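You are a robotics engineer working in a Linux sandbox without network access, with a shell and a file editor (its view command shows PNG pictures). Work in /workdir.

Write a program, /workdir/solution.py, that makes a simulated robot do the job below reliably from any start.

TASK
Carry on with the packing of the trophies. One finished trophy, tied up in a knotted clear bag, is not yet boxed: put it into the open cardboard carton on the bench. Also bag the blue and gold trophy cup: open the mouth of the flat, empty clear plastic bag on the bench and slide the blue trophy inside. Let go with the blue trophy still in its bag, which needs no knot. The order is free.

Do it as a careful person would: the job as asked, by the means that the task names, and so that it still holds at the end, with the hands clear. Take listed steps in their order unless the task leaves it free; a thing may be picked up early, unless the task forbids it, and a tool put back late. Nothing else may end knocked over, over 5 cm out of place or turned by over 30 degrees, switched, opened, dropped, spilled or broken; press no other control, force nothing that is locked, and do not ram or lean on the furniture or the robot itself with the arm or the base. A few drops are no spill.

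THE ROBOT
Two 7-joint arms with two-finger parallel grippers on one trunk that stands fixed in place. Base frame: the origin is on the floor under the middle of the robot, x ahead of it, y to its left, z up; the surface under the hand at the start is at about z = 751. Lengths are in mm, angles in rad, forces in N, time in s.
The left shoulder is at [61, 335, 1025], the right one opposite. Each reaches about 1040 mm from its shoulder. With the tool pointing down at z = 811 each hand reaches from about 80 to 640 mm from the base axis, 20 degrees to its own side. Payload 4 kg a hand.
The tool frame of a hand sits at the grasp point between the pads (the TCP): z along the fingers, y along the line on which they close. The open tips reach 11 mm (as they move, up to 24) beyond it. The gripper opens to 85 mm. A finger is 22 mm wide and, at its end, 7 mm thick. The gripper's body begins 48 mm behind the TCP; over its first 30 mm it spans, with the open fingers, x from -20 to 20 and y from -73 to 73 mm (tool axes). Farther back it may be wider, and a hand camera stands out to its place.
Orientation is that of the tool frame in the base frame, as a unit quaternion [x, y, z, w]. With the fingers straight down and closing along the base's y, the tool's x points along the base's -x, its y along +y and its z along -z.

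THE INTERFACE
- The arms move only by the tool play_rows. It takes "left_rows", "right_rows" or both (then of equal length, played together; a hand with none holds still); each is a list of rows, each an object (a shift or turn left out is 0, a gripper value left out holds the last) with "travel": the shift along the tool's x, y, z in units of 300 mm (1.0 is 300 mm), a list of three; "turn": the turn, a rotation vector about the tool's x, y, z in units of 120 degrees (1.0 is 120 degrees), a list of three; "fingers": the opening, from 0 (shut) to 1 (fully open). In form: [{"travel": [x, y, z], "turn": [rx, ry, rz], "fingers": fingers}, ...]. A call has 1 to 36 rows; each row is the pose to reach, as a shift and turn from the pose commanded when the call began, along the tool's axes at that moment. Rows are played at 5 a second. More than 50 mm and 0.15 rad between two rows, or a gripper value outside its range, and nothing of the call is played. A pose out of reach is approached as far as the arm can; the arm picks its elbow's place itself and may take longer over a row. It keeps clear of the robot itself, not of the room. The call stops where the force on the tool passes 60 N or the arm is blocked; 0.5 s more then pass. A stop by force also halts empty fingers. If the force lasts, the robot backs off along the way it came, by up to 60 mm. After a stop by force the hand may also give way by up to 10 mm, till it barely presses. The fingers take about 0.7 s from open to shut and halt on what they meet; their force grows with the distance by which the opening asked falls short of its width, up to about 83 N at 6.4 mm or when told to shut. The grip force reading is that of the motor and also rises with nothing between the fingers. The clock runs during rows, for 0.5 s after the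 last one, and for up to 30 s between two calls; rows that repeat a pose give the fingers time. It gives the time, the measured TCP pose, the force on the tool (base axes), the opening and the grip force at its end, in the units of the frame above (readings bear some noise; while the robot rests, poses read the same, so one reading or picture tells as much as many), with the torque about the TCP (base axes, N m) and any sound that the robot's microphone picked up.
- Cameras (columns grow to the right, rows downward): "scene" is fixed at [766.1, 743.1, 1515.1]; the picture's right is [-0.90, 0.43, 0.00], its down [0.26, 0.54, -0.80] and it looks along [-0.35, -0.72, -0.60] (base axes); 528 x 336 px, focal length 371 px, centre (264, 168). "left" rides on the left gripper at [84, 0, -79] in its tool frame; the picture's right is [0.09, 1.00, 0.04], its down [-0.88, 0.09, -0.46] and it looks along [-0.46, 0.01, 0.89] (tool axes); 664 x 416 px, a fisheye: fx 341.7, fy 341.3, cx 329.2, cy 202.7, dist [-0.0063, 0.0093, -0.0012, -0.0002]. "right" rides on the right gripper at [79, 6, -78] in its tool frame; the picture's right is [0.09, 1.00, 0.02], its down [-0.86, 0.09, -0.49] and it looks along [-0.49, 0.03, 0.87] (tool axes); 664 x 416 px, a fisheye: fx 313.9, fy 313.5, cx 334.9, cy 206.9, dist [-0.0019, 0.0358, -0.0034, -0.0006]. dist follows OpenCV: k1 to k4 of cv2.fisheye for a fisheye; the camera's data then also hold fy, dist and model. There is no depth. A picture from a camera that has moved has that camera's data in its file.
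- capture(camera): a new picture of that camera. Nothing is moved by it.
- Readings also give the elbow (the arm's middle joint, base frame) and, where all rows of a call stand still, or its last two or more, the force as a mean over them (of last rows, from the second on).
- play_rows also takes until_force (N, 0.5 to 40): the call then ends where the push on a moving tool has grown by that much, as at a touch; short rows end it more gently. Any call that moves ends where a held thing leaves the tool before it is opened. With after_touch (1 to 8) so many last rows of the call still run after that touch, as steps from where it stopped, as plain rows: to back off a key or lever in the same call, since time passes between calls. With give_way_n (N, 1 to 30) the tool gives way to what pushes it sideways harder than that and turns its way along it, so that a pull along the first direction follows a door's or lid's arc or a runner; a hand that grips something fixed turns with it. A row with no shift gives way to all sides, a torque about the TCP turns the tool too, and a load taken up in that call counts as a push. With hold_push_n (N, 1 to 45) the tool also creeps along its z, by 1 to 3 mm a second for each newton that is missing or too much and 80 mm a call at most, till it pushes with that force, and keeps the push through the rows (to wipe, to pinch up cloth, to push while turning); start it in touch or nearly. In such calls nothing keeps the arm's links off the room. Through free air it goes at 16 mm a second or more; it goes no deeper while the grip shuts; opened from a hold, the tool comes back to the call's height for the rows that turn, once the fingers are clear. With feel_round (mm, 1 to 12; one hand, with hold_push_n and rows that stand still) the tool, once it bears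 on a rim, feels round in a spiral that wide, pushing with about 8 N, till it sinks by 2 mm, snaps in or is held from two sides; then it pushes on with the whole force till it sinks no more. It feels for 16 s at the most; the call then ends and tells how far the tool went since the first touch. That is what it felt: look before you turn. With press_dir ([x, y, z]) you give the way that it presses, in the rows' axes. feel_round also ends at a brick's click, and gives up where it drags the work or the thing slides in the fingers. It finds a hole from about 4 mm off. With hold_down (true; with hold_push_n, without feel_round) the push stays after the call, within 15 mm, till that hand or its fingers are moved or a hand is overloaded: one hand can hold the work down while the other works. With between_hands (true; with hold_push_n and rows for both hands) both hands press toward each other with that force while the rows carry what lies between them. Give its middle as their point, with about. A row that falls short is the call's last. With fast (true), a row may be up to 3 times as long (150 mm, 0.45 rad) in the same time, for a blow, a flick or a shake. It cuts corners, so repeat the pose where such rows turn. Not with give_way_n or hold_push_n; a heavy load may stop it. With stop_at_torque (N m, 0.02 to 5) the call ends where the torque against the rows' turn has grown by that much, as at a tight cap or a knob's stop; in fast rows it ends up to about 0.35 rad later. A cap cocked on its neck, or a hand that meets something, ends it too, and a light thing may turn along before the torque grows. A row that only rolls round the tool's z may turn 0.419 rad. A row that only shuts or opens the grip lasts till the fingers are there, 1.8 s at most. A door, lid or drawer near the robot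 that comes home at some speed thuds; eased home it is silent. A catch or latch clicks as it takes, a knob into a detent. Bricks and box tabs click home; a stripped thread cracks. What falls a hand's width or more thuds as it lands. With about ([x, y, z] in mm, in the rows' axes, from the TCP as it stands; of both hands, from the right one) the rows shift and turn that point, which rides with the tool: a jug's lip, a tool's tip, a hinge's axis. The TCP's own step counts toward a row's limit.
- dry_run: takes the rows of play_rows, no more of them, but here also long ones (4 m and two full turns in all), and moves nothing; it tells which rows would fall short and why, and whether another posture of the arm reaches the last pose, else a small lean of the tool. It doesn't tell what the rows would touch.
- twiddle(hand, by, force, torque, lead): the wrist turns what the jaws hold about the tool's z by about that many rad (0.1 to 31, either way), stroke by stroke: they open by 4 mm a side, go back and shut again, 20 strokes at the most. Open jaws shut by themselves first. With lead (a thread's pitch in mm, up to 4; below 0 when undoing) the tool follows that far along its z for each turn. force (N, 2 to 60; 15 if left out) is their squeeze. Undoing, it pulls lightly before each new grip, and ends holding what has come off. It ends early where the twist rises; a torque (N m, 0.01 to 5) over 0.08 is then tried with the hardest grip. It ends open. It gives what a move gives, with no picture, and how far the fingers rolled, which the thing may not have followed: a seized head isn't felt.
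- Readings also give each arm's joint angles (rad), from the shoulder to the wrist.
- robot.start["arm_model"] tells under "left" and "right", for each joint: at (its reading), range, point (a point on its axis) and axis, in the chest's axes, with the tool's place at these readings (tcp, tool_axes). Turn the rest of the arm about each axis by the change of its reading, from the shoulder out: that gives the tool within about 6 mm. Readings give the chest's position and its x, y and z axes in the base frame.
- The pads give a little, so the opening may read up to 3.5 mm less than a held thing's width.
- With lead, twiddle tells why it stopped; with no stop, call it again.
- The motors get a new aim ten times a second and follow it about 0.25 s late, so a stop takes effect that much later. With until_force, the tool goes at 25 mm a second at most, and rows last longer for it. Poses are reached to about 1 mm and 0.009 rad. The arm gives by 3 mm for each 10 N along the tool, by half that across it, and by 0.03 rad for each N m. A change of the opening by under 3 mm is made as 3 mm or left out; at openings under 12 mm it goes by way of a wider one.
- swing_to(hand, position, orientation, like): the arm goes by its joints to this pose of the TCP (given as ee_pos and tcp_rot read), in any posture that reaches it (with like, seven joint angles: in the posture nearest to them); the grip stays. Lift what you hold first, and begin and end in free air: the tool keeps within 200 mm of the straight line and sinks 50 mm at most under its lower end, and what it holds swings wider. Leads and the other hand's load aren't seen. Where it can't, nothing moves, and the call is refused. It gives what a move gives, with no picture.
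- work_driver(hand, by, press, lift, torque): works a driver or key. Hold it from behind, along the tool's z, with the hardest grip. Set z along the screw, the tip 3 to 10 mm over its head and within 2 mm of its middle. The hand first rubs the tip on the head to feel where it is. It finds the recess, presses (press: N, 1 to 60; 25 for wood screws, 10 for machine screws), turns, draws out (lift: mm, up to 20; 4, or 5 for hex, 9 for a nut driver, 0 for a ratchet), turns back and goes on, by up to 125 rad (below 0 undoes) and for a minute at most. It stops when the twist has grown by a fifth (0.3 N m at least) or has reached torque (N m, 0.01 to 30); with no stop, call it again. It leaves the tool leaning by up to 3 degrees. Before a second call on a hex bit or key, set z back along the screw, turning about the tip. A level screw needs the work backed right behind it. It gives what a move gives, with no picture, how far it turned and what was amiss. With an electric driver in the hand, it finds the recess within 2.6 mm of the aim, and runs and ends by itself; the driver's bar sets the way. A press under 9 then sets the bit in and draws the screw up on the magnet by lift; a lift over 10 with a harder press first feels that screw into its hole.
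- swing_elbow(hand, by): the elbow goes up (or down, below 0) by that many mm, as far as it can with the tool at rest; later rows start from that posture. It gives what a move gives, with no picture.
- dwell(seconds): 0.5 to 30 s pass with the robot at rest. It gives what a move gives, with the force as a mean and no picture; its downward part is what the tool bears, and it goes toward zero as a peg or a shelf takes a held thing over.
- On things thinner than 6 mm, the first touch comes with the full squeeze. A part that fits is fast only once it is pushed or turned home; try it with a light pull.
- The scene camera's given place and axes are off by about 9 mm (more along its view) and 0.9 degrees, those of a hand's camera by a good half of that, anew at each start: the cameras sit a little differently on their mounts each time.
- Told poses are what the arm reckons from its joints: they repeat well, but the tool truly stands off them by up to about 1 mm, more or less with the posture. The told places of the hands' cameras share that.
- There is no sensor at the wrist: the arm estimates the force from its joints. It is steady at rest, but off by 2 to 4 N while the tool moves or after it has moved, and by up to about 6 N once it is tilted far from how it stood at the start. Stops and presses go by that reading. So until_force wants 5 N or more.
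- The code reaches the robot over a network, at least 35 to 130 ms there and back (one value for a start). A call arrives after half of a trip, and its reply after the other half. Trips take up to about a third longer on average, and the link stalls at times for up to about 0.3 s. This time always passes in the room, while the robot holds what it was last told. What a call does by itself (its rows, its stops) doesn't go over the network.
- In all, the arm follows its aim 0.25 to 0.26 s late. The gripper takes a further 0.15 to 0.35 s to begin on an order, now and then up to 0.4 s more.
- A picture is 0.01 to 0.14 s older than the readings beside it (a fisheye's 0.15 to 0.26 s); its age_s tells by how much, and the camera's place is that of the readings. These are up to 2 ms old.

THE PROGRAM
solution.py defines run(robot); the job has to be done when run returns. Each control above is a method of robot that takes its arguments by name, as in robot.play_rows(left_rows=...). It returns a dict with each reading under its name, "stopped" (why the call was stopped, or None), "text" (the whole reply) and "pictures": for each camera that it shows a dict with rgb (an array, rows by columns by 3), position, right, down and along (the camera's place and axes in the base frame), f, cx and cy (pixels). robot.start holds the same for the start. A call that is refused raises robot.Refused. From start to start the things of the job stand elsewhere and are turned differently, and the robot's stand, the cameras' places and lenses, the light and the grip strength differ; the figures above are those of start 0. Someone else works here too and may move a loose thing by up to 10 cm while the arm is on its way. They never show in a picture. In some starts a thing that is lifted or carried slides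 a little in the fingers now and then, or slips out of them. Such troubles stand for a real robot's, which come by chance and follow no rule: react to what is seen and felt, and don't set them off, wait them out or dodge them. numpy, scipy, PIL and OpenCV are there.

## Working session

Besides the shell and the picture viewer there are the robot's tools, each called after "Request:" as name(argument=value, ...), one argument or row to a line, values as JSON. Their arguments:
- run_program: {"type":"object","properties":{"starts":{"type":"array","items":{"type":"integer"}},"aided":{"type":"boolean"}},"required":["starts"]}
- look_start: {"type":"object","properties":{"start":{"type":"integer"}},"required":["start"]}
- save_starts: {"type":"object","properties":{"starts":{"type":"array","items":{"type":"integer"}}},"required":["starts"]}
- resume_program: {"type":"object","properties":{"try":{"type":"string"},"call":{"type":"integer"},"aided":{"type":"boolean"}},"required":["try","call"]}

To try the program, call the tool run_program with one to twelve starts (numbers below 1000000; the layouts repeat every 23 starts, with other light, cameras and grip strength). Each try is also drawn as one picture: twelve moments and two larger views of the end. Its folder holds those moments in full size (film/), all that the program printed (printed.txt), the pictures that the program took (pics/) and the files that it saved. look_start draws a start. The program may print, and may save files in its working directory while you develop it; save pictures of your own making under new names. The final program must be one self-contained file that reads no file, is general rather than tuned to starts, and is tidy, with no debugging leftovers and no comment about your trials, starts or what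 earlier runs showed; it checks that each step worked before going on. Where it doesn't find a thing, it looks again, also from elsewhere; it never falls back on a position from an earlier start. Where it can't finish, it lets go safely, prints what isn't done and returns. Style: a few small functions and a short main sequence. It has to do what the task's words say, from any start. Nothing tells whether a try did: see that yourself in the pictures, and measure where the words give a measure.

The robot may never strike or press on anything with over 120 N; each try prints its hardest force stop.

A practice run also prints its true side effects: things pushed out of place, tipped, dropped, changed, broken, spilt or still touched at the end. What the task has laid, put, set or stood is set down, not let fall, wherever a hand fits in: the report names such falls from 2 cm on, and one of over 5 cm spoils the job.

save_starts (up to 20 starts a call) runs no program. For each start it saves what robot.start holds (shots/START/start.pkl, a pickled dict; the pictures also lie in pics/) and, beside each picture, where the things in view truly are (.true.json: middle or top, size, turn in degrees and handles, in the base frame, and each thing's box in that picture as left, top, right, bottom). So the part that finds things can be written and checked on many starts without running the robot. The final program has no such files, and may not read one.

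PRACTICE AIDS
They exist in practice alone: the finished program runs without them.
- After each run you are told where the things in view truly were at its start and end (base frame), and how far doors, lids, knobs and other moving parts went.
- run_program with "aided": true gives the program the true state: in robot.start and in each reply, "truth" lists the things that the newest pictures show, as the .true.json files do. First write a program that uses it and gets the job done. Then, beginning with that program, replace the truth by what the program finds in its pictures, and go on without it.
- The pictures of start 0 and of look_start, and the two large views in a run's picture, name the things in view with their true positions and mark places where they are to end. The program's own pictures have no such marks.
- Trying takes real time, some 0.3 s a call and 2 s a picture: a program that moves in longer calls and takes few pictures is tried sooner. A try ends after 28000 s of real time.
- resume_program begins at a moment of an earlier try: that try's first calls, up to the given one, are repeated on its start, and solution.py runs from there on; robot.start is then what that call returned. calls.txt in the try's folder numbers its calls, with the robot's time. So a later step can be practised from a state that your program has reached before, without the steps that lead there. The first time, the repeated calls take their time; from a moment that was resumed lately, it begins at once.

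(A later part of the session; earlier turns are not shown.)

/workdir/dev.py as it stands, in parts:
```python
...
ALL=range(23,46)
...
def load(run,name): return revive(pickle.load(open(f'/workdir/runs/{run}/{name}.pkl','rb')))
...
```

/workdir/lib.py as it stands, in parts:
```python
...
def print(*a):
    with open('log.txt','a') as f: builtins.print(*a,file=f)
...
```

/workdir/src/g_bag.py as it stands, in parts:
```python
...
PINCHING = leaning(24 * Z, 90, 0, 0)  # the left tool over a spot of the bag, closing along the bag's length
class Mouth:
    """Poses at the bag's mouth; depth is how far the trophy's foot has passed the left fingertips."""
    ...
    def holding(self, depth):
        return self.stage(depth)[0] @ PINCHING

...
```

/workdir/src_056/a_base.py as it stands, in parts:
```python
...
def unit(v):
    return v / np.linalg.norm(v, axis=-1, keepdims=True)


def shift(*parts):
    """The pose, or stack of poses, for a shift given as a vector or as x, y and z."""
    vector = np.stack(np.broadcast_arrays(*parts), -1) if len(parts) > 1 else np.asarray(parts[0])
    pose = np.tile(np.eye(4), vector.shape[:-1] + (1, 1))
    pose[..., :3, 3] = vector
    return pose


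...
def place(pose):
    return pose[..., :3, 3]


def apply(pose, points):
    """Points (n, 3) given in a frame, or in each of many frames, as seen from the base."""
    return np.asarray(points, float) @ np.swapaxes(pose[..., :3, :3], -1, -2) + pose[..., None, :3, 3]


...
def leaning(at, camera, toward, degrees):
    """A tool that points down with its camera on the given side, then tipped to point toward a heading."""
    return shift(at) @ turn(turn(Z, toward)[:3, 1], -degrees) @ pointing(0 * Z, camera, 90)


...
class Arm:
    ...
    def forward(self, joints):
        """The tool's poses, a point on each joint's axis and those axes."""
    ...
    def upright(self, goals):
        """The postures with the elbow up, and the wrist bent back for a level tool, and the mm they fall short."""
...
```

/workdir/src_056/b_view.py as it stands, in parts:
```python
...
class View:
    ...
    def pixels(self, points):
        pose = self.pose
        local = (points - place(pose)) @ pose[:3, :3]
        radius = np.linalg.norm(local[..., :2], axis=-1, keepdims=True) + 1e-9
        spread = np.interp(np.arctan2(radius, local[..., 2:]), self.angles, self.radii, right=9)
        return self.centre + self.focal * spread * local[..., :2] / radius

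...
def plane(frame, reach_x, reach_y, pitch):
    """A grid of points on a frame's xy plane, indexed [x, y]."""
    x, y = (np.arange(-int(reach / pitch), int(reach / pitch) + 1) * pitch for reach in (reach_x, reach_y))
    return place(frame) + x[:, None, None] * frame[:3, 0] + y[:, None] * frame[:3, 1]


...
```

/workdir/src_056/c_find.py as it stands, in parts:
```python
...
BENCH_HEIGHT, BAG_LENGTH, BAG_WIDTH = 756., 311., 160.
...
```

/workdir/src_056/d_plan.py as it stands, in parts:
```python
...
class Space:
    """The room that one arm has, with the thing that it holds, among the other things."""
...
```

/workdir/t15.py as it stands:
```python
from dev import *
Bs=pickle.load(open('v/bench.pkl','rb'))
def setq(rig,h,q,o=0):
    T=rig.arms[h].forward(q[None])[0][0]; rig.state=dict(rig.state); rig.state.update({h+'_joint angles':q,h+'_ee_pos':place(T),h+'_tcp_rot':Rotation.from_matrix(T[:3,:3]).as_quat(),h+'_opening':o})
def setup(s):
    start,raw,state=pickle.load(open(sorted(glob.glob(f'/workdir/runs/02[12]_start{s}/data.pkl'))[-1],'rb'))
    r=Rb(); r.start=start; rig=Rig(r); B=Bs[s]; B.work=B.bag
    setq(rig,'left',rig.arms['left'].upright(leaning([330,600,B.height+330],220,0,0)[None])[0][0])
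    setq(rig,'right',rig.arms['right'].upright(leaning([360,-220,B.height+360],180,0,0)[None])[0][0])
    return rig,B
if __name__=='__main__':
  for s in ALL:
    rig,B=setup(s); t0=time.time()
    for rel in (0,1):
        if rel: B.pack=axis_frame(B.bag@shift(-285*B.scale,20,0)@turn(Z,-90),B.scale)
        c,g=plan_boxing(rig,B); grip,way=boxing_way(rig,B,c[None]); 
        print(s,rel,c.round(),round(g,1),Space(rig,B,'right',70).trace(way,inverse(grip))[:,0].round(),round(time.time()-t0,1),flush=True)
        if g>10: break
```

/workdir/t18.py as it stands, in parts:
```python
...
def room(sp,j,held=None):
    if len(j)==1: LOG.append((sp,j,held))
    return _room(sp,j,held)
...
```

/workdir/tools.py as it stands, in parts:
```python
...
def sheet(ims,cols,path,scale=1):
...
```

```bash
cd /workdir && cat src/c_find.py src/d_plan.py src/f_pack.py
```

```text
# ---------------------------------------------------------------- finding things

BENCH_HEIGHT, BAG_LENGTH, BAG_WIDTH = 756., 311., 160.


def lying(guesses, height):
    """Frames on the bench for rows of x, y and heading."""
    return shift(guesses[..., 0], guesses[..., 1], height) @ turn(Z, guesses[..., 2])


def every(*ranges):
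    return np.array(list(itertools.product(*ranges)), float)


def around(frame, pitch, *others):
    """Rows of x, y and heading for the places to which a thing may have been moved."""
    return every(*(middle + np.arange(-5, 6) * pitch for middle in frame[:2, 3]),
                 heading(frame[:3, 0]) + np.arange(-24, 25, 8), *others)


def search(score, guesses, spread, keep=48, rounds=9):
    """Refine the best guesses by ever smaller random steps; score gets the rows and how coarse they are (1 to 0)."""
    def rate(rows, coarse):
        return np.concatenate([score(rows[i:i + 2000], coarse) for i in range(0, len(rows), 2000)])

    random, values = np.random.default_rng(0), rate(guesses, 1)
    for coarse in .68 ** np.arange(rounds):
        seeds = guesses[np.argsort(-values)[:max(3, int(keep * coarse))]]
        tries = seeds[:, None] + coarse * np.multiply(spread, random.normal(size=(len(seeds), 60, len(spread))))
        tries[:, 0] = seeds
        rated = rate(tries.reshape(-1, len(spread)), coarse).reshape(len(seeds), -1)
        guesses, values = tries[np.arange(len(seeds)), rated.argmax(1)], rated.max(1)
    return guesses[values.argmax()], values.max()


def carton_panels():
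    """The corners of the carton's walls and open flaps, in its own frame."""
    for side, out, half, height, angle in ((270, 140, 145, 145, 140), (180, 145, 139, 142, 125),
                                           (90, 140, 145, 145, 96), (0, 145, 139, 142, 104)):
        foot, fold = np.array([out, 0, 0]), np.array([out, 0, height])
        tip = fold + 139 * turn(Y, angle)[:3, :3] @ -X
        for low, high in ((foot, fold), (fold, tip)):
            yield apply(turn(Z, side), [low - half * Y, low + half * Y, high + half * Y, high - half * Y])


def edge_distances(view, bins):
    """For each of several directions, how far each pixel is from an edge that runs that way."""
    dx, dy = (cv2.Sobel(blur(view.light, 1), -1, *order) * 100 for order in ((1, 0), (0, 1)))
    edges = (cv2.Canny(np.int16(dx), np.int16(dy), 14, 36, L2gradient=True) > 0) & view.usable
    direction = np.arctan2(dx, -dy)
    return np.array([cv2.distanceTransform(np.uint8(~edges | (np.abs(np.sin(direction - angle)) > .26)), cv2.DIST_L2, 3)
                     for angle in np.arange(bins) * np.pi / bins])


def find_carton(views, height, scale, near=None):
    """The carton's frame and scale, from the edges of its walls and flaps, and how well they fit."""
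    bins, panels = 12, np.array(list(carton_panels()))
    edges = np.concatenate([panels[:, [1, 2]], panels[:, [2, 3]], panels[1::2, [3, 0]], panels[::2, [0, 1]]])
    distances = [edge_distances(view, bins) for view in views]

    def score(guesses, coarse):
        marks = np.linspace(edges[:, 0], edges[:, 1], 5 if coarse == 1 else 9, axis=1)[:, 1:-1]
        points = apply(lying(guesses, height), marks.reshape(-1, 3) * guesses[:, 3, None, None])
        total = 0
        for view, distance in zip(views, distances):
            pixels = view.pixels(points).reshape(len(guesses), *marks.shape[:2], 2)
            run = np.gradient(pixels, axis=2)
            direction = np.rint(np.arctan2(run[..., 1], run[..., 0]) * bins / np.pi).astype(int) % bins
            inside = np.clip(pixels, 0, np.subtract(view.usable.shape[::-1], 1))
            column, row = np.moveaxis(np.rint(inside).astype(int), 3, 0)
            seen = view.usable[row, column] & (inside == pixels).all(3)
            support = 1 / (1 + (distance[direction, row, column] / (1.5 + 9 * coarse)) ** 2)
            total += (seen * (support - .1 - .25 * coarse)).mean((1, 2))
        return total / len(views)

    if near is None:
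        guesses = every(range(420, 1080, 32), range(-820, -60, 32), range(0, 360, 8), [scale])
        quarters = search(score, guesses, [16, 16, 4, .01])[0] + np.outer(range(0, 360, 90), [0, 0, 1, 0])
        best, fit = search(score, np.repeat(quarters, 4, 0), [10, 10, 3, .01])
    else:
        best, fit = search(score, around(near, 22, [scale]), [12, 12, 4, 0])
    return lying(best, height), best[3], fit


# The ends of round things, from the tip inward: rows of (distance from the middle toward the foot, radius).
TROPHY_CUP = np.array([(-113, 30), (-106, 29.4), (-95, 28.5), (-84, 27.6), (-73, 26.7)])
TROPHY_FOOT = np.array([(113.5, 13.5), (110, 13.5), (100, 11), (93, 11)])
PACK_TOP = np.array([(-119, 33), (-110, 33), (-85, 38.5), (-60, 40), (-35, 41), (-10, 37)])
PACK_FOOT = np.array([(119, 16.5), (110, 16.5), (90, 19), (65, 24.5), (40, 28), (15, 34)])


def axis_frame(frame, scale):
    """For a round thing that lies at a bench frame: the frame at its middle whose z runs toward its foot."""
    return frame @ pointing(26 * scale * Z, 0, 6)


def outline(view, axes, shape, grow):
    """For many poses of a round thing: points on the outline of one of its ends, pushed outward by grow."""
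    along, radii = axes[:, None, :3, 2], shape[:, 1:]
    middles, outward = place(axes)[:, None] + shape[:, :1] * along, np.sign(shape[0, 0]) * along
    sight = unit(middles - place(view.pose))
    side = unit(np.cross(along, sight))
    bulge = np.cross(along, side) * np.sign((sight * outward).sum(2, keepdims=True))
    flanks = [(middles + sign * (radii + grow) * side)[:, 1:] for sign in (-1, 1)]
    tip = [(middles + radii * (part * side + np.sqrt(1 - part ** 2) * bulge) + grow * outward)[:, :1]
           for part in np.linspace(-.75, .75, 6)]
    return np.concatenate(flanks + tip, 1)


def contrast(view, image, axes, shape, margin):
    """By how much a map is higher just inside an outline than just outside it."""
    inner, outer = (view.at(image, outline(view, axes, shape, grow)) for grow in (-margin, margin))
    return inner - outer


def along_axis(view, image, axes, first, last):
    return view.at(image, apply(axes, np.linspace(first, last, 8)[:, None] * Z))


def seen_mean(samples):
    """The mean of each row over all views; what could not be seen counts a little against it."""
    samples = np.hstack(samples)
    return np.nansum(samples, 1) / np.where(np.isnan(samples), .3, 1).sum(1)


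def trophy_fit(views, axes, scale, coarse):
    cup, foot, stem = [], [], []
    for view in views:
        blue, gold = (blur(image, 1 + 4 * coarse) for image in (view.blue, view.gold))
        cup.append(contrast(view, blue, axes, TROPHY_CUP * scale, 2.5 + 12 * coarse))
        foot.append(contrast(view, gold, axes, TROPHY_FOOT * scale, 2.5 + 8 * coarse))
        stem.append(along_axis(view, gold - .3, axes, 0, 110 * scale))
    return .6 * seen_mean(cup) + .25 * seen_mean(foot) + (.1 + .3 * coarse) * seen_mean(stem)


def pack_fit(views, axes, scale, coarse):
    film, bare = [], []
    for view in views:
        milky, shiny = blur(view.greenness + .3 * view.blueness, 1 + 4 * coarse), blur(view.blue + view.gold, 4)
        for end in (PACK_TOP * scale, PACK_FOOT * scale):
            film.append(np.tanh(contrast(view, milky, axes, end, 8 + 10 * coarse) / .04 - .7))
            bare += [view.at(shiny, outline(view, axes, end, grow)) for grow in (-20, 12)]
    return seen_mean(film) - 2 * np.maximum(seen_mean(bare) - .05, 0)


def find_round(fit, views, bench, near=None):
    """The axis frame of the trophy or the pack, lying on the bench outside the carton, and how well it fits."""
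    def score(guesses, coarse):
        axes = axis_frame(lying(guesses, bench.height), bench.scale)
        moved = 0 if near is None else np.linalg.norm(apply(axes - near, [100 * Z, -100 * Z]), axis=2).max(1)
        return fit(views, axes, bench.scale, coarse) - np.interp(moved, [20, 100], [0, .1])

    guesses = every(range(200, 860, 22), range(-700, 700, 22), range(0, 360, 15))
    guesses = guesses[np.abs(apply(inverse(bench.carton), guesses)[:, :2]).max(1) > 165 * bench.scale]
    if near is not None:
        guesses = guesses[np.linalg.norm(guesses[:, :2] - near[:2, 3], axis=1) < 140]
    best, value = search(score, guesses, [9, 9, 6])
    return axis_frame(lying(best, bench.height), bench.scale), value


def find_bag(views, height, scale, near=None):
    """The frame at the middle of the flat bag, with x from its mouth to its closed end, and how well it fits."""
    half = np.array([BAG_LENGTH, BAG_WIDTH, 0]) * scale / 2
    border = np.array([(x, y, 0) for x in (-1, 1) for y in (-.7, -.25, .25, .7)] +
                      [(x, y, 0) for y in (-1, 1) for x in np.linspace(-.85, .85, 7)])

    def score(guesses, coarse):
        inner, outer = (apply(lying(guesses, height + 2), border * half + np.fix(border) * sign * (6 + 14 * coarse))
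                        for sign in (-1, 1))
        films = [(view, blur(view.film, 2 + 4 * coarse)) for view in views]
        return seen_mean([np.tanh((view.at(film, inner) - view.at(film, outer)) / .2) for view, film in films])

    guesses = every(range(440, 1000, 22), range(-350, 450, 22), range(-48, 49, 8)) if near is None else around(near, 22)
    best, value = search(score, guesses, [9, 9, 3])
    return lying(best, height), value


def front_edge(view, bag, scale):
    """The frame at the middle of the edge of the bag's mouth, which may bulge or be drawn askew."""
    mouth, film = bag @ shift(-BAG_LENGTH * scale / 2, 0, 0), blur(view.film, 2)
    across = np.nan_to_num(view.at(film, plane(mouth @ shift(30, 0, 3), 10, 110, 1))).mean(0) > .2
    mouth = mouth @ shift(0, np.sum(np.flatnonzero(across) - 110) / max(across.sum(), 1), 0)
    along = np.nan_to_num(view.at(film, plane(mouth @ shift(3 * Z), 45, 10, 1))).mean(1)
    return mouth @ shift(np.argmax(along[8:] - along[:-8]) - 41, 0, 0)


# ---------------------------------------------------------------- keeping clear

LEAST_ROOM, AMPLE_ROOM = 8., 30.


def hand_balls(opening):
    """Balls (x, y, z, radius) in the tool frame that cover the gripper, its cameras and the wrist."""
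    gap = opening / 2
    finger = (gap + 3, 14 - .15 * opening, 11), (gap + 7, -12, 14), (.7 * gap + 17, -38, 18), (.3 * gap + 42, -65, 21)
    return np.array([(0, side * y, z, radius) for side in (-1, 1) for y, z, radius in finger] +
                    [(0, 0, -back, 40 + back / 50) for back in range(95, 280, 36)] +
                    [(78, 0, -92, 27), (58, -24, -165, 30), (58, 24, -165, 30)])


def posed(pose, balls):
    centres = apply(pose, balls[:, :3])
    return np.concatenate([centres, balls[:, 3:] + 0 * centres[..., :1]], -1)


def round_balls(axis, scale):
    """Balls that cover the trophy or the pack at an axis frame."""
    profile = (-88, 38), (-50, 47), (-10, 45), (30, 37), (70, 26), (104, 20)
    return posed(axis, scale * np.array([(4, 0, along, radius) for along, radius in profile]))


def arm_balls(arm, joints, opening):
    """The tool's poses and the balls that cover the whole arm, for many postures."""
    tool, points, axes = arm.forward(joints)
    shoulder, elbow, wrist = np.swapaxes(points[:, 1::2], 0, 1)
    centres = [*np.linspace(shoulder, elbow, 5)[1:], *np.linspace(elbow, wrist, 9)[1:-1],
               wrist - 18 * axes[:, 5], wrist + 18 * axes[:, 5]]
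    links = np.insert(np.stack(centres, 1), 3, [55, 55, 55, 68, 60, 54, 48, 44, 44, 44, 48, 42, 42], axis=2)
    return tool, np.concatenate([links, posed(tool, hand_balls(opening))], 1)


def obstacles(bench):
    """Boxes, as pose and half size: the robot's mast and columns, the shelf's zone and the carton's panels."""
    yield shift(-30, 0, 1000), (24, 24, 900)
    for side in (-1, 1):
        yield shift(60, 330 * side, 800), (48, 48, 160)
    yield bench.work @ shift(bench.scale * np.array([415, 0, 700])), bench.scale * np.array([300, 900, 190])
    for corners in carton_panels():
        first, second, _, last = apply(bench.carton, corners * bench.scale)
        pose, sides = shift((second + last) / 2), np.array([second - first, last - first])
        pose[:3, :3] = unit(np.vstack([sides, np.cross(*sides)])).T
        yield pose, (*np.linalg.norm(sides, axis=1) / 2, 2)


class Space:
    """The room that one arm has, with the thing that it holds, among the other things."""

    def __init__(self, rig, bench, hand, opening=None, handling=None):
        self.rig, self.bench, self.hand, self.arm = rig, bench, hand, rig.arms[hand]
        self.opening = rig.opening(hand) if opening is None else opening
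        self.boxes = [(inverse(pose), half) for pose, half in obstacles(bench)]
        other, = set(HANDS) - {hand}
        things = [axis for name, axis in bench.lying.items() if name not in (handling, 'bag')]
        if rig.held[other] is not None:
            things.append(rig.pose(other) @ rig.held[other])
        _, (balls,) = arm_balls(rig.arms[other], rig.joints(other)[None], rig.opening(other))
        self.things = round_balls(np.reshape(things, (-1, 4, 4)), bench.scale).reshape(-1, 4)
        self.balls = np.vstack([balls, self.things])

    def room(self, joints, held=None):
        """For many postures: the least gap to anything, and the height of the lowest part over the bench."""
        tool, balls = arm_balls(self.arm, joints, self.opening)
        gaps = [6 * ((balls[..., 2] - balls[..., 3]).min(1) - self.bench.height)]
        if held is not None:
            balls = np.concatenate([balls, round_balls(tool @ held, self.bench.scale)], 1)
        centres, radii = balls[..., :3].reshape(-1, 3), balls[..., 3]
        nearest = (cdist(centres, self.balls[:, :3]) - self.balls[:, 3]).min(1, initial=np.inf)
        for into_box, half in self.boxes:
            outside = np.maximum(np.abs(apply(into_box, centres)) - half, 0)
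            nearest = np.minimum(nearest, np.sqrt(np.einsum('ij,ij->i', outside, outside)))
        gaps.append((nearest.reshape(radii.shape) - radii).min(1))
        return np.minimum(*gaps), (balls[..., 2] - radii).min(1) - self.bench.height

    def trace(self, way, held=None, joints=None):
        """The gaps along many ways (a list of stacks of poses), below zero where out of reach, and the last postures."""
        joints, gaps = self.arm.upright(way[0])[0] if joints is None else joints, []
        for pose in [way[0]] + [pose for a, b in zip(way, way[1:]) for pose in between(a, b, steps(a, b, 40, .2))]:
            joints, short = self.arm.follow(joints, pose)
            gaps.append(np.minimum(self.room(joints, held)[0], AMPLE_ROOM) - 5 * np.maximum(short - .5, 0))
        return np.array(gaps), joints

    def route(self, goal):
        """Postures that lead clear of everything from where the arm is to the upright posture for a pose."""
        now, ((end,), (short,)) = self.rig.joints(self.hand), self.arm.upright(goal[None])
        held = self.rig.held[self.hand]
        end_gaps, end_heights = self.room(np.array([now, end]), held)
        floor = min(*end_heights, 140 * self.bench.scale) - 2 * AMPLE_ROOM

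        def postures(detours):
            return np.linspace(now, end, 4) + np.pad(detours.reshape(-1, 2, 7), ((0, 0), (1, 1), (0, 0)))

        def gaps(detours):
            stops = postures(detours)
            joints = np.linspace(stops[:, :-1], stops[:, 1:], 12, endpoint=False, axis=2).reshape(-1, 7)
            gap, height = self.room(joints, held)
            beyond = np.abs(np.clip(stops, *self.arm.limits) - stops)[:, 1:-1].sum((1, 2))
            return np.minimum(gap, height - floor).reshape(len(detours), -1) - 1000 * beyond[:, None]

        def score(detours, _):
            lack = np.maximum(1.5 * AMPLE_ROOM - gaps(detours), 0)
            return -np.sqrt((lack ** 2).sum(1)) - 10 * np.linalg.norm(detours, axis=1)

        if short < 3 and gaps(np.zeros((1, 14))).min() >= min(1.5 * AMPLE_ROOM, end_gaps.min() - 1):
            return [end]
        best, _ = search(score, np.random.default_rng(0).normal(0, .3, (400, 14)), [.15] * 14, keep=8, rounds=6)
        if short >= 3 or gaps(best[None]).min() < min(LEAST_ROOM, end_gaps[0] - 1):
            raise Setback(f'the {self.hand} arm has no clear way')
        return postures(best)[0, 1:]


def choose(gaps, awkwardness, choices, spread):
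    """The choice that keeps clear best without being awkward, or None if none keeps clear."""
    def score(rows, _):
        gap = gaps(rows)
        return gap.min(0) + gap.mean(0) + 3 * np.minimum(gap.min(0) - 2 * LEAST_ROOM, 0) - (awkwardness(rows) ** 2).sum(1)

    best, _ = search(score, choices, spread, keep=24, rounds=8)
    note('choice', best.round(), gaps(best[None])[:, 0].round())
    return best if gaps(best[None]).min() > LEAST_ROOM else None


def travel(rig, bench, hand, goal):
    for joints in Space(rig, bench, hand).route(goal):
        rig.swing(hand, joints)


def park(rig, bench, hand):
    side = 1 if hand == 'left' else -1
    travel(rig, bench, hand, leaning([330, 520 * side, bench.height + 370], 180 + 70 * side, 0, 0))


# ---------------------------------------------------------------- boxing the pack

def boxing_way(rig, bench, choices):
    """For rows of choices: the way from above the carton down into the gap along its middle."""
    tilt, yaw, roll, pitch, along, spare, up, back, aside, lean = choices.T
    pack = bench.carton @ shift(along, 0, 35 * bench.scale + spare) @ pointing(0 * Z, yaw, pitch + 5) @ turn(Z, roll)
    laid = pack @ top_grip(bench.scale, tilt)
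    out = unit((place(bench.carton) - rig.arms['right'].shoulder) * [1, 1, 0])
    offset = np.stack([335 * bench.scale + up, back, aside], -1) @ [Z, -out, np.cross(out, Z)]
    return [shift(offset) @ turn(np.cross(out, Z), lean, place(laid)) @ laid, shift(75 * Z) @ laid, laid]


def plan_boxing(rig, bench):
    picking, laying = (Space(rig, bench, 'right', opening, 'pack') for opening in (FULL_OPENING, 70))

    def gaps(choices):
        held = inverse(top_grip(bench.scale, choices[:, 0]))
        return np.vstack([picking.trace(descent(bench.lying['pack'], bench.scale, choices))[0],
                          laying.trace(boxing_way(rig, bench, choices), held)[0]])

    def awkwardness(choices):
        tilt, yaw = choices.T[:2]
        return np.column_stack([tilt / 25, np.maximum(np.abs(tilt - 19) - 19, 0), (yaw - 180 * np.round(yaw / 180)) / 4,
                                (yaw - 180) / 90, choices[:, 2:] / [15, 3, 10, 4, 25, 100, 60, 25]])

    choices = every([0, 12, 24, 36], [0, 180], range(-45, 46, 15), [0], [0], [0], [0], [0, 60, 120], [0], [0, 15, 30])
    return choose(gaps, awkwardness, choices, [5, 3, 7, 2, 5, 3, 15, 20, 20, 6])


def follow_carton(rig, bench, choice):
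    """Look at the carton from above it, and go along if it has been moved."""
    views = rig.look('right', 'scene')
    carton, _, fit = find_carton(views, bench.height, bench.scale, bench.carton)
    note('carton again', round(fit, 2), difference(bench.carton, carton)[0].round())
    keep('above', rig, bench, views)
    if fit > LEAST_FIT['carton'] and steps(bench.carton, carton, 18, .1) > 1:
        bench.carton = carton
        way = boxing_way(rig, bench, choice[None])
        if Space(rig, bench, 'right').trace(way, rig.held['right'])[0].min() < 0:
            raise Setback('the carton was moved')
        travel(rig, bench, 'right', way[0][0])


def box_pack(rig, bench):
    seek(rig, bench, 'pack')
    park(rig, bench, 'left')
    if plan_boxing(rig, bench) is None:
        relay(rig, bench, 'pack')
    choice = take(rig, bench, 'right', 'pack', plan_boxing, descent, FULL_OPENING)
    carry_over(rig, bench, 'right', choice, boxing_way(rig, bench, choice)[0])
    follow_carton(rig, bench, choice)
    set_down(rig, bench, 'right', boxing_way(rig, bench, choice))
    keep('boxed', rig, bench, rig.look('right'))
```

```bash
cd /workdir && cat mk.py dbg.py e0.py e25.py exp.py e34.py lg.sh sv.py pv.py; cat fv.py
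```

```text
# mk.py main.py [run state]  -> solution.py
import sys,glob,base64,re
s=''.join(open(f).read() for f in sorted(glob.glob('src/*.py')))+open('dbg.py').read()
if len(sys.argv)>2:
    d=open('dev.py').read(); s+=d[d.index('def revive'):d.index('def load')]
    s+=f"SAVED={base64.b64encode(open(f'runs/{sys.argv[2]}/{sys.argv[3]}.pkl','rb').read())!r}\n"
    s+="def resumed(robot):\n    import base64\n    rig,*rest=revive(pickle.loads(base64.b64decode(SAVED))); rig.robot=Spy(robot); rig.state=robot.dwell(seconds=.5); return (rig,*rest)\n"
open('solution.py','w').write(s+open(sys.argv[1]).read())

import time, pickle, copy
np.set_printoptions(precision=2, suppress=True, linewidth=200)
T0 = time.time()
KEPT = []
def note(*a):
    with open('log.txt', 'a') as f: print(round(time.time() - T0), *a, file=f)
def plain(x):
    if isinstance(x, View): return ('View', {k: v for k, v in vars(x).items() if k in ('camera', 'mounts', 'told', 'focal', 'centre', 'angles', 'radii', 'rgb', 'usable')})
    if isinstance(x, Rig): return ('Rig', dict(state={k: v for k, v in x.state.items() if k != 'pictures'}, mounts=x.mounts, held=x.held, trails=x.trails, arms={h: vars(a) for h, a in x.arms.items()}))
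    if isinstance(x, Mouth): return ('Mouth', vars(x))
    if isinstance(x, (list, tuple)): return [plain(y) for y in x]
    return x
def keep(name, *a):
    KEPT.append(name)
    pickle.dump(plain(a), open(f'{name}{KEPT.count(name)}.pkl', 'wb'))
    if isinstance(a[0], Rig): note('kept', name, KEPT.count(name), 'at call', a[0].robot.n)
class Spy:
    def __init__(s, robot): s.r, s.start, s.Refused, s.n = robot, robot.start, robot.Refused, 0
    def __getattr__(s, name):
        def call(**k):
            s.n += 1; out = getattr(s.r, name)(**k)
            if out.get('stopped'): note('STOP call', s.n, name, out['stopped'][11:75], out['left_ft_force'], out['right_ft_force'])
            return out
        return call
_init = Rig.__init__
Rig.__init__ = lambda self, robot: _init(self, Spy(robot))

def run(robot):
    rig = Rig(robot); bench = survey(rig)
    attempt(rig, bag_trophy, bench)

def true_bench(rig):
    T=rig.state['truth']; g=lambda n:[t for t in T if t['name']==n][0]
    car=g('packing carton'); h=car['foot_top_z'][0]; k=car['size'][0]/293
    B=SimpleNamespace(height=h,scale=k,carton=shift(*car['centre'][:2],h)@turn(Z,car['yaw']),lying={})
    B.work=B.lying['bag']=true_mouth(rig,h)@shift(BAG_LENGTH*k/2,0,0); return B
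def true_mouth(rig,h,T=None):
    C=np.array([t for t in (T or rig.state['truth']) if t['name']=='clear plastic bag'][0]['corners']); m=(C[1]+C[2])/2
    return shift(m[0],m[1],h)@turn(Z,heading(C[0]+C[3]-C[1]-C[2]))

def prelude(robot):
    rig=Rig(robot); B=true_bench(rig); k=B.scale; M=true_mouth(rig,B.height)
    rig.try_move({h:[leaning([360,220*s,1130+B.height-750],180,0,0)] for h,s in zip(HANDS,(1,-1))},opening=85.)
    for h in HANDS: rig.untwist(h)
    park(rig,B,'left'); travel(rig,B,'right',M@pointing([-95,-35,65],10,15))
    rig.try_move({'right':[M@pointing([-125,-45,42],14,8)]})
    travel(rig,B,'left',M@leaning([70,0,170],185,0,0))
    return rig,B,k,M

CARTONS={23: [704, -302], 24: [770, -505], 25: [749, -303], 26: [713, -434], 27: [931, -489], 28: [691, -401], 29: [859, -574], 30: [579, -646], 31: [744, -274], 32: [686, -466], 33: [850, -436], 34: [738, -484], 35: [789, -457], 36: [751, -451], 37: [903, -524], 38: [817, -635], 39: [717, -594], 40: [712, -567], 41: [626, -322], 42: [703, -475], 43: [787, -498], 44: [797, -477], 45: [724, -341]}
def layout(robot):
    c=[t for t in robot.start['truth'] if t['name']=='packing carton'][0]['centre']
    return min(CARTONS,key=lambda s:np.hypot(*np.subtract(CARTONS[s],c[:2])))
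def lpinch(rig,spot,cam,spread,push=8,lean=0):
    tool = spot @ leaning(0*Z,cam,0,lean) @ shift(-24*Z)
    rig.move('left', shift(30*Z)@tool, pace=45, opening=spread)
    rig.move('left', shift((3+.19*abs(lean))*Z)@tool)
    rig.grip('left', spread, 4, hold_push_n=push)
    rig.grip('left', 0, 3, hold_push_n=push); o=rig.opening('left')
    rig.try_move({'left':[shift(30*Z)@tool]},pace=12); o2=rig.opening('left')
    if o2>EMPTY:
        rig.try_move({'left':[shift(25,0,85)@tool]},pace=15); keep('shot',rig.look('right'),f'{cam} {spread} {rig.opening("left")}')
        note('lifted at',rig.robot.n)
        rig.try_move({'left':[shift(0,0,8)@tool]},pace=20)
    release(rig,'left',shift(40*Z)@tool)
    return o,o2
def run(robot):
    rig,B,k,M=prelude(robot)
    for cam,inset,y,spread,push in TESTS:
        T=rig.robot.capture(camera='right')['truth']; m=true_mouth(rig,B.height,T)
        note(cam,inset,y,spread,push,place(inverse(M)@m)[:2].round(),lpinch(rig,m@shift(inset,y,0),cam,spread,push))
TESTS=[(270,16,0,26,8),(270,24,0,30,8),(270,22,0,40,8),(270,8,0,30,8),(270,27,0,50,8),(225,18,0,30,8),(315,18,0,30,8),(270,10,0,40,14)]
for d in runs/$1*; do echo "== $d"; grep -v -E "kept|^[0-9]+ choice" $d/log.txt | grep -E "${2:-.}" | cut -d' ' -f2- | sed 's/  */ /g; s/\. / /g; s/\.\]/]/g; s/\.0\b//g; s/\[ /[/g' | cut -c1-${3:-130} | tr '\n' ';'; echo; done
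from dev import *
if os.path.exists("v/s.png"): os.remove("v/s.png")
ims=[]; sc=float(sys.argv[2])
for d in sorted(glob.glob('runs/'+sys.argv[1]+'*')):
    for f in sorted(glob.glob(d+'/shot*.pkl'),key=lambda f:(len(f),f)):
        vs,t=load(d[5:],os.path.basename(f)[:-4])
        for v in vs:
            im=v.rgb[10:270,190:490].copy(); cv2.putText(im,d.split('start')[1]+' '+t,(5,20),0,.65,(255,0,0),2); ims.append(im)
sheet(ims,int(1500/(300*sc)),'v/s.png',sc)
from dev import *
# pv.py scale cols crop(0/1) run:name:cam ...
if os.path.exists("v/s.png"): os.remove("v/s.png")
ims=[]
for a in sys.argv[4:]:
    r,names,cam=a.split(':')
    for d in sorted(glob.glob('runs/'+r+'*')):
      for n in names.split(','):
        for f in sorted(glob.glob(f'{d}/{n}.pkl'),key=lambda f:(len(f),f)):
            x=load(d[5:],os.path.basename(f)[:-4]); vs=[y for y in x if isinstance(y,list) and isinstance(y[0],View)][0]
            for v in vs:
                if v.camera[0] in cam:
                    im=(v.rgb[30:350,150:510] if int(sys.argv[3]) else v.rgb).copy(); cv2.putText(im,d.split('start')[1]+' '+os.path.basename(f)[:-4],(5,24),0,.8,(255,0,0),2); ims.append(im)
sheet(ims,int(sys.argv[2]),'v/s.png',float(sys.argv[1]))
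from dev import *
# fv.py run cams(l/r/lr) scale [slice]
if os.path.exists("v/s.png"): os.remove("v/s.png")
ims=[];sc=float(sys.argv[3]); rows=[]
for d in sorted(glob.glob('runs/'+sys.argv[1]+'*')):
    fs=sorted(glob.glob(d+'/mouth*.pkl'),key=lambda f:(len(f),f))[-1:]+sorted(glob.glob(d+'/feed*.pkl'),key=lambda f:(len(f),f))
    if len(sys.argv)>4: fs=eval('fs['+sys.argv[4]+']')
    for cam in sys.argv[2]:
        row=[]
        for f in fs:
            vs=[v for v in load(d[5:],os.path.basename(f)[:-4])[0] if v.camera[0]==cam]
            im=vs[0].rgb[30:350,150:510].copy() if vs else np.zeros((320,360,3),np.uint8)
            cv2.putText(im,d.split('start')[1]+' '+os.path.basename(f)[:-4],(5,24),0,.8,(255,0,0),2); row.append(im)
        rows.append(row)
n=max(map(len,rows))
sheet([r[i] if i<len(r) else np.zeros((320,360,3),np.uint8) for r in rows for i in range(n)],(n*(int(1500/(360*sc))//n) or int(1500/(360*sc))),'v/s.png',sc)
```

```bash
cd /workdir && cat dev.py && ls runs/058_start31 && cat > t34.py <<'EOF'
from dev import *
ims=[]
for r in ('058_start24','058_start31','058_start35'):
  for f in sorted(glob.glob(f'runs/{r}/near_bag*.pkl'))[:2]:
    (v,),bench,near,frame=load(r,os.path.basename(f)[:-4])
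    m=near@shift(-BAG_LENGTH*bench.scale/2,0,3)
    g=plane(m@shift(30,0,0),90,130,1)
    px=np.float32(v.pixels(g)); im=cv2.remap(v.rgb*v.usable[...,None].astype(np.uint8),px,None,cv2.INTER_LINEAR)
    im[60,::4]=255,0,0; im[::4,130]=255,0,0
    for s in (-1,1): im[::4,130+int(s*80*bench.scale)]=255,0,0
    ims.append(im[::-1,::-1].copy())
sheet(ims,3,'v/s.png',1.5)
EOF
python t34.py
```

```text
import glob,pickle,time,sys,os
for f in sorted(glob.glob('/workdir/src/*.py')): exec(compile(open(f).read(),f,'exec'))
from tools import sheet, truth as truth_of
np.set_printoptions(precision=2,suppress=True,linewidth=200)
class Rb: pass
def dataset(s):
    start,raw,state=pickle.load(open(sorted(glob.glob(f'/workdir/runs/02[12]_start{s}/data.pkl'))[-1],'rb'))
    r=Rb(); r.start=start; rig=Rig(r); views=[]
    for p in raw:
        if p['tool'] is not None:
            h=p['camera']; rig.state={h+'_ee_pos':p['tool'][:3,3],h+'_tcp_rot':Rotation.from_matrix(p['tool'][:3,:3]).as_quat(),h+'_opening':p['opening']}
        views.append(View(p,p['camera'],rig))
    rig.state=state
    T=truth_of(s) if s<43 else start['truth']; g=lambda n:[t for t in T if t['name']==n]
    car=g('packing carton')[0]
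    tr=dict(zt=car['foot_top_z'][0],k=car['size'][0]/293,carton=(*car['centre'][:2],car['yaw']),pack=np.array(g('knotted trophy pack')[0]['centre']),trophy=np.array(min(g('trophy cup'),key=lambda t:np.hypot(t['centre'][0]-400,t['centre'][1]+200))['centre']),bag=np.array(g('clear plastic bag')[0]['corners']))
    if os.path.exists(f'/workdir/v/cal{s}.pkl'): m,tr['zv']=pickle.load(open(f'/workdir/v/cal{s}.pkl','rb')); rig.mounts.update(m)
    return rig,views,tr
ALL=range(23,46)
def note(*a): pass
def revive(x):
    if isinstance(x,tuple) and x and x[0]=='View':
        d=x[1]; r=Rb(); r.mounts=d['mounts']
        v=View(dict(position=d['told'][:3,3],right=d['told'][:3,0],down=d['told'][:3,1],along=d['told'][:3,2],f=1,cx=0,cy=0,rgb=d['rgb']),'scene',r); vars(v).update(d); return v
    if isinstance(x,tuple) and x and x[0]=='Rig':
        g=Rig.__new__(Rig); vars(g).update(x[1]); g.arms={}
        for h,a in x[1]['arms'].items(): g.arms[h]=Arm.__new__(Arm); vars(g.arms[h]).update(a)
        return g
    if isinstance(x,tuple) and x and x[0]=='Mouth':
        m=Mouth.__new__(Mouth); vars(m).update(x[1]); return m
    if isinstance(x,list): return [revive(y) for y in x]
    return x
def load(run,name): return revive(pickle.load(open(f'/workdir/runs/{run}/{name}.pkl','rb')))
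def keep(*a): pass
def dots(im,v,pts,col,r=1):
    for p in v.pixels(np.reshape(pts,(-1,3))):
        if np.abs(p).max()<3000: cv2.circle(im,(int(round(p[0])),int(round(p[1]))),r,col,-1)
def ring(ax,z,r,n=32): a=np.linspace(0,2*np.pi,n,endpoint=False); return apply(ax,np.c_[r*np.cos(a),r*np.sin(a),z+0*a])
import json
from PIL import Image
def pic(f):
    d=json.load(open(f[:-4]+'.json')); d['rgb']=np.array(Image.open(f).convert('RGB')); r=Rb(); r.mounts={'scene':np.zeros(6)}; return View(d,'scene',r)
calls.txt
fed1.pkl
feed1.pkl
feed2.pkl
feed3.pkl
feed4.pkl
feed5.pkl
feed6.pkl
feed7.pkl
feed8.pkl
film
film.png
held1.pkl
log.txt
mouth1.pkl
near_bag1.pkl
near_trophy1.pkl
pics
printed.txt
ready1.pkl
solution.py
state1.pkl
```

View /workdir/v/s.png

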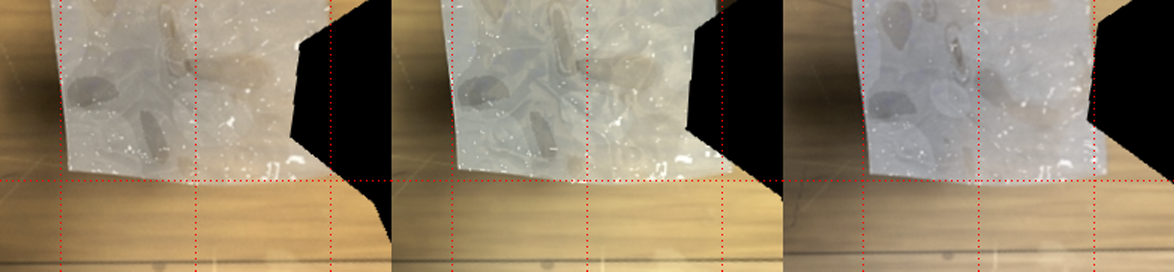

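```bash
cd /workdir && cat t18.py fake.py; cat lay.py | head -30; nproc
```

```text
from t15 import *
import dev
OB=['mast','colR','colL','shelf']+['carton']*8
def why(sp,j,held):
    tool,b=arm_balls(sp.arm,j,sp.opening); b=b[0]; out=[(6*((b[:,2]-b[:,3]).min()-sp.bench.height),'bench',(b[:,2]-b[:,3]).argmin())]
    if held is not None: b=np.vstack([b,round_balls(tool@held,sp.bench.scale)[0]])
    S=np.vstack([sp.balls,[0,0,0,0]]); d=cdist(b[:,:3],S[:,:3])-S[:,3]-b[:,3:]; i,k=np.unravel_index(d.argmin(),d.shape); out.append((d.min(),f'ball{k}',i))
    for n,(T,h) in zip(OB,sp.boxes):
        d=np.linalg.norm(np.maximum(np.abs(apply(T,b[:,:3]))-h,0),axis=1)-b[:,3]; out.append((d.min(),n,d.argmin()))
    o=min(out); lim=np.flatnonzero((np.abs(j[0]-sp.arm.limits)<.01).any(0))
    return f'{o[0]:.0f}:{o[1]}/{o[2]}'+(f' lim{lim+1}' if len(lim) else '')
LOG=[]; _room=Space.room
def room(sp,j,held=None):
    if len(j)==1: LOG.append((sp,j,held))
    return _room(sp,j,held)
Space.room=room
def nt(t,c,g): print(c.astype(int),int(g.min()),g.argmin(),len(g),why(*LOG[g.argmin()-len(g)]) if g.min()<25 else '',end=' ')
dev.note=nt
for s in [int(a) for a in sys.argv[1:]] or ALL:
    rig,B=setup(s); B.lying=dict(bag=B.bag,trophy=B.trophy); B.bag_home=B.bag; t0=time.time(); m=Mouth(B)
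    if os.environ.get('REL'): B.lying['trophy']=axis_frame(B.bag@shift(-283*B.scale,eval(os.environ['REL'])[0],0)@turn(Z,eval(os.environ['REL'])[1]),B.scale)
    L=rig.arms['left']; q,sh=L.upright(np.array([m.lip@shift(25*X)@PINCHING,m.lip@leaning([40,0,165],90,0,10),m.lip@leaning([70,20,220],90,0,20)]+[m.holding(d) for d in m.DEPTHS]))
    print(s,round(B.scale,2),place(m.lip)[:2].round().astype(int),int(heading(m.lip[:,0])),int(sh.max()),end=' ')
    c=plan_bagging(rig,B)
    if c is not None:
        g=rim_grip(B.scale,c); G=[]
        for d in m.DEPTHS:
            a=posed(m.holding(d),hand_balls(0)); T=m.feeding(d,c); b=posed(T@g,hand_balls(6)); D=cdist(a[:,:3],b[:,:3])-a[:,3:]-b[:,3]
            b=round_balls(T,B.scale); a=a[[3,7,8,14,15,16]]
            G.append((round(D.min()),int(d),*map(int,np.unravel_index(D.argmin(),D.shape)),round((cdist(a[:,:3],b[:,:3])-a[:,3:]-b[:,3]).min())))
        print('hands',min(G)[:4],min(g[4] for g in G),end='')
    print()
    if os.environ.get('J'):
        for sp,j,h in LOG[-45:][::2]: print(j[0].round(1))
# fake.py START...: kinematic dry run of solution.py
import sys,pickle,runpy,os,glob,numpy as np,traceback
from tools import truth
os.makedirs('/tmp/fk',exist_ok=True); os.chdir('/tmp/fk')
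S=runpy.run_path('/workdir/solution.py'); globals().update({k:v for k,v in S.items() if k[0]!='_'})
class Fake:
    class Refused(Exception): pass
    def __init__(s,n):
        s.start=pickle.load(open(f'/workdir/shots/{n}/start.pkl','rb')); s.start['truth']=truth(n); s.st=dict(s.start); s.st['stopped']=None
        s.A={h:Arm(s.start,h) for h in HANDS}
    def put(s,h,q,T):
        q,e=s.A[h].follow(np.array([q]),T[None],6); P=s.A[h].forward(q)[0][0]
        if e[0]>3: print('short',h,e.round(),q.round(1))
        s.st={**s.st,h+'_joint angles':q[0],h+'_ee_pos':place(P),h+'_tcp_rot':Rotation.from_matrix(P[:3,:3]).as_quat()}
    def pose(s,h): return s.A[h].forward(np.array([s.st[h+'_joint angles']]))[0][0]
    def play_rows(s,**k):
        for h in HANDS:
            T=s.pose(h)
            for r in k.get(h+'_rows',[]):
                v=np.array(r.get('turn',[0,0,0.])); s.put(h,s.st[h+'_joint angles'],T@shift(300*np.array(r.get('travel',[0,0,0.])))@turn(v,120.))
                if 'fingers' in r: s.st[h+'_opening']=max(85*r['fingers'],1.5)
        return s.st
    def swing_to(s,hand,position,orientation,like):
        T=shift(position); T[:3,:3]=Rotation.from_quat(orientation).as_matrix(); s.put(hand,like,T); return s.st
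    def dwell(s,**k): return s.st
    def capture(s,camera): return s.start
for n in sys.argv[1:]:
    try: f=Fake(int(n)); run(f); print(n,'ok',*[np.round(f.st[h+'_joint angles'],1) for h in HANDS])
    except Exception: print(n,''.join(traceback.format_exc().splitlines(True)[4:6]+traceback.format_exc().splitlines(True)[-1:]))
from tools import *
import sys
ims=[]
for s in range(23):
    S=load(s); T=truth(s); c=S['pictures']['scene']
    car=[t for t in T if t['name']=='packing carton'][0]; zt=car['foot_top_z'][0]; k=car['size'][0]/293
    im=ortho(c,[550,-100,zt+20],[0,-1,0],[-1,0,0],1500,1150,3.2)
    def px(p): return (int((-(p[1]+100))/3.2+im.shape[1]/2),int(-(p[0]-550)/3.2+im.shape[0]/2))
    im=im.copy()
    y=np.radians(car['yaw']); R=np.array([[np.cos(y),-np.sin(y)],[np.sin(y),np.cos(y)]])
    P=np.array([[-1,-1],[1,-1],[1,1],[-1,1]])*[146.5*k,141.5*k]@R.T+car['centre'][:2]
    cv2.polylines(im,[np.array([px(p) for p in P])],True,(255,255,0),1)
    for q in ([[-146,-140],[-146,-241],[146,-241],[146,-140]],[[-145,-141],[-220,-141],[-220,141],[-145,141]]):
        P=np.array(q)*k@R.T+car['centre'][:2]; cv2.polylines(im,[np.array([px(p) for p in P])],False,(0,255,255),1)
    for p in ([61,335],[61,-335]): cv2.circle(im,px(p),4,(255,0,0),-1); 
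    cv2.circle(im,px([61,-335]),int(715/3.2),(255,0,0),1)
    cv2.putText(im,str(s),(5,20),0,0.7,(255,0,0),2); ims.append(im)
    g=lambda n:[t for t in T if t['name']==n]
    print(s,round(k,2),zt,'car',car['centre'][:2],car['yaw'],'pack',[(t['centre'],t['yaw']) for t in g('knotted trophy pack')],sorted(set(t['name'] for t in T)) if s in(0,14) else '')
sheet(ims,4,'v/s.png')
2
```

```bash
cd /workdir && cat t15.py | head -20; cat > t35.py <<'EOF'
from t15 import *
def put(rig,h,q):
    P=rig.arms[h].forward(q[None])[0][0]
    rig.state={**rig.state,h+'_joint angles':q,h+'_ee_pos':place(P),h+'_tcp_rot':Rotation.from_matrix(P[:3,:3]).as_quat()}
for s in ALL:
    rig,B=setup(s); B.lying=dict(bag=B.bag,trophy=B.trophy); m=Mouth(B); out=[]
    for W in (leaning([-170,0,190],90,0,20),leaning([-170,0,190],270,0,20),leaning([-170,-40,190],60,20,30),leaning([-140,-40,150],10,10,60)):
        q,sh=rig.arms['right'].upright((m.lip@W)[None]); g=[]
        for L in (m.holding(-75),m.lip@shift(25*X)@PINCHING,m.lip@leaning([30,0,165],90,0,0)):
            put(rig,'left',rig.arms['left'].upright(L[None])[0][0]); g.append(Space(rig,B,'right',0).room(q)[0][0])
        out.append(f'{int(sh[0])} {int(min(g))} j7={q[0,6]:.1f}')
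    print(s,' | '.join(out))
EOF
python t35.py
```

```text
from dev import *
Bs=pickle.load(open('v/bench.pkl','rb'))
def setq(rig,h,q,o=0):
    T=rig.arms[h].forward(q[None])[0][0]; rig.state=dict(rig.state); rig.state.update({h+'_joint angles':q,h+'_ee_pos':place(T),h+'_tcp_rot':Rotation.from_matrix(T[:3,:3]).as_quat(),h+'_opening':o})
def setup(s):
    start,raw,state=pickle.load(open(sorted(glob.glob(f'/workdir/runs/02[12]_start{s}/data.pkl'))[-1],'rb'))
    r=Rb(); r.start=start; rig=Rig(r); B=Bs[s]; B.work=B.bag
    setq(rig,'left',rig.arms['left'].upright(leaning([330,600,B.height+330],220,0,0)[None])[0][0])
    setq(rig,'right',rig.arms['right'].upright(leaning([360,-220,B.height+360],180,0,0)[None])[0][0])
    return rig,B
if __name__=='__main__':
  for s in ALL:
    rig,B=setup(s); t0=time.time()
    for rel in (0,1):
        if rel: B.pack=axis_frame(B.bag@shift(-285*B.scale,20,0)@turn(Z,-90),B.scale)
        c,g=plan_boxing(rig,B); grip,way=boxing_way(rig,B,c[None]); 
        print(s,rel,c.round(),round(g,1),Space(rig,B,'right',70).trace(way,inverse(grip))[:,0].round(),round(time.time()-t0,1),flush=True)
        if g>10: break
23 0 41 j7=0.1 | 25 42 j7=-3.0 | 0 100 j7=-0.8 | 0 45 j7=0.2
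24 0 15 j7=0.4 | 0 15 j7=-2.8 | 0 64 j7=-0.3 | 0 90 j7=0.8
25 0 27 j7=0.4 | 0 27 j7=-2.8 | 0 73 j7=-0.3 | 0 86 j7=-2.4
26 0 13 j7=0.3 | 0 13 j7=-2.9 | 0 64 j7=-0.5 | 0 80 j7=0.7
27 0 -52 j7=0.5 | 0 -52 j7=-2.7 | 0 -1 j7=-0.2 | 0 63 j7=1.0
28 0 28 j7=0.2 | 0 31 j7=-3.0 | 0 76 j7=-0.6 | 0 65 j7=0.5
29 0 12 j7=0.3 | 0 12 j7=-2.9 | 0 71 j7=-0.4 | 0 82 j7=0.7
30 0 48 j7=0.2 | 0 59 j7=-3.0 | 0 92 j7=-0.6 | 0 28 j7=0.6
31 0 28 j7=0.4 | 0 36 j7=-2.7 | 0 78 j7=-0.3 | 0 95 j7=0.7
32 0 49 j7=0.1 | 19 50 j7=-3.0 | 0 106 j7=-0.8 | 0 40 j7=0.3
33 0 11 j7=0.4 | 0 11 j7=-2.7 | 0 63 j7=-0.3 | 0 95 j7=0.8
34 0 35 j7=0.2 | 0 36 j7=-2.9 | 0 93 j7=-0.5 | 0 48 j7=0.6
35 0 62 j7=0.2 | 0 62 j7=-3.0 | 0 110 j7=-0.7 | 0 37 j7=0.2
36 0 67 j7=0.1 | 15 67 j7=-3.0 | 0 112 j7=-0.8 | 0 41 j7=0.1
37 0 43 j7=0.3 | 0 43 j7=-2.9 | 0 90 j7=-0.4 | 0 43 j7=0.7
38 0 20 j7=0.2 | 0 36 j7=-2.9 | 0 74 j7=-0.5 | 0 73 j7=0.6
39 0 21 j7=0.3 | 0 29 j7=-2.9 | 0 73 j7=-0.4 | 0 82 j7=-2.6
40 0 54 j7=0.0 | 30 54 j7=-3.0 | 0 104 j7=-0.9 | 0 40 j7=0.1
41 0 50 j7=0.1 | 24 50 j7=-3.0 | 0 90 j7=-0.9 | 23 53 j7=0.0
42 0 35 j7=0.2 | 0 35 j7=-3.0 | 0 88 j7=-0.5 | 0 28 j7=0.7
43 0 68 j7=0.2 | 0 69 j7=-3.0 | 0 111 j7=-0.7 | 0 41 j7=0.2
44 0 24 j7=0.4 | 0 35 j7=-2.8 | 0 76 j7=-0.3 | 0 79 j7=0.8
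45 0 34 j7=0.1 | 19 34 j7=-3.0 | 0 95 j7=-0.9 | 0 54 j7=0.2
```

```bash
cd /workdir && cat > t35.py <<'EOF'
from t15 import *
Ws=[([x,y,z],c,t,l) for x in (-130,-160) for y in (-70,-110) for z in (230,280) for c,t,l in ((60,25,40),(40,25,50),(75,35,35),(25,25,55))]
R=[]
for s in ALL:
    rig,B=setup(s); B.lying=dict(bag=B.bag,trophy=B.trophy); m=Mouth(B)
    q,sh=rig.arms['right'].upright(np.array([m.lip@leaning(*W) for W in Ws])); g=[]
    for L in (m.holding(-75),m.lip@shift(25*X)@PINCHING,m.lip@leaning([30,0,165],90,0,0)):
        setq(rig,'left',rig.arms['left'].upright(L[None])[0][0],40); g.append(Space(rig,B,'right',0).room(q)[0])
    R.append(np.min(g,0)-5*sh)
for W,r in zip(Ws,np.min(R,0)):
    T=leaning(*W); c=apply(T,[[79,6,-78]])[0]; d=unit(np.array([45,0,90])-c); l=d@T[:3,:3]@np.array([[.09,1,.02],[-.86,.09,-.49],[-.49,.03,.87]]).T
    if r>15: print(W,int(r),c.round(),'elev',int(np.degrees(np.arctan2(-d[2],d[0]))),'img',(np.degrees(np.arccos(l[2]))*unit(l[:2])).round())
EOF
python t35.py
```

```text
([-130, -70, 280], 40, 25, 50) 22 [-145.  -61.  390.] elev 57 img [ -1. -13.]
([-130, -110, 230], 75, 35, 35) 43 [-150.  -68.  331.] elev 51 img [ 12. -25.]
([-130, -110, 280], 60, 25, 40) 35 [-145.  -73.  384.] elev 57 img [ -1. -24.]
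([-130, -110, 280], 75, 35, 35) 32 [-150.  -68.  381.] elev 56 img [  7. -22.]
([-160, -70, 230], 60, 25, 40) 15 [-175.  -33.  334.] elev 47 img [ 11. -23.]
([-160, -70, 230], 75, 35, 35) 15 [-180.  -28.  331.] elev 46 img [ 18. -18.]
([-160, -70, 280], 40, 25, 50) 24 [-175.  -61.  390.] elev 53 img [  2. -15.]
([-160, -110, 280], 60, 25, 40) 37 [-175.  -73.  384.] elev 53 img [  3. -25.]
([-160, -110, 280], 75, 35, 35) 34 [-180.  -68.  381.] elev 52 img [ 11. -23.]
```

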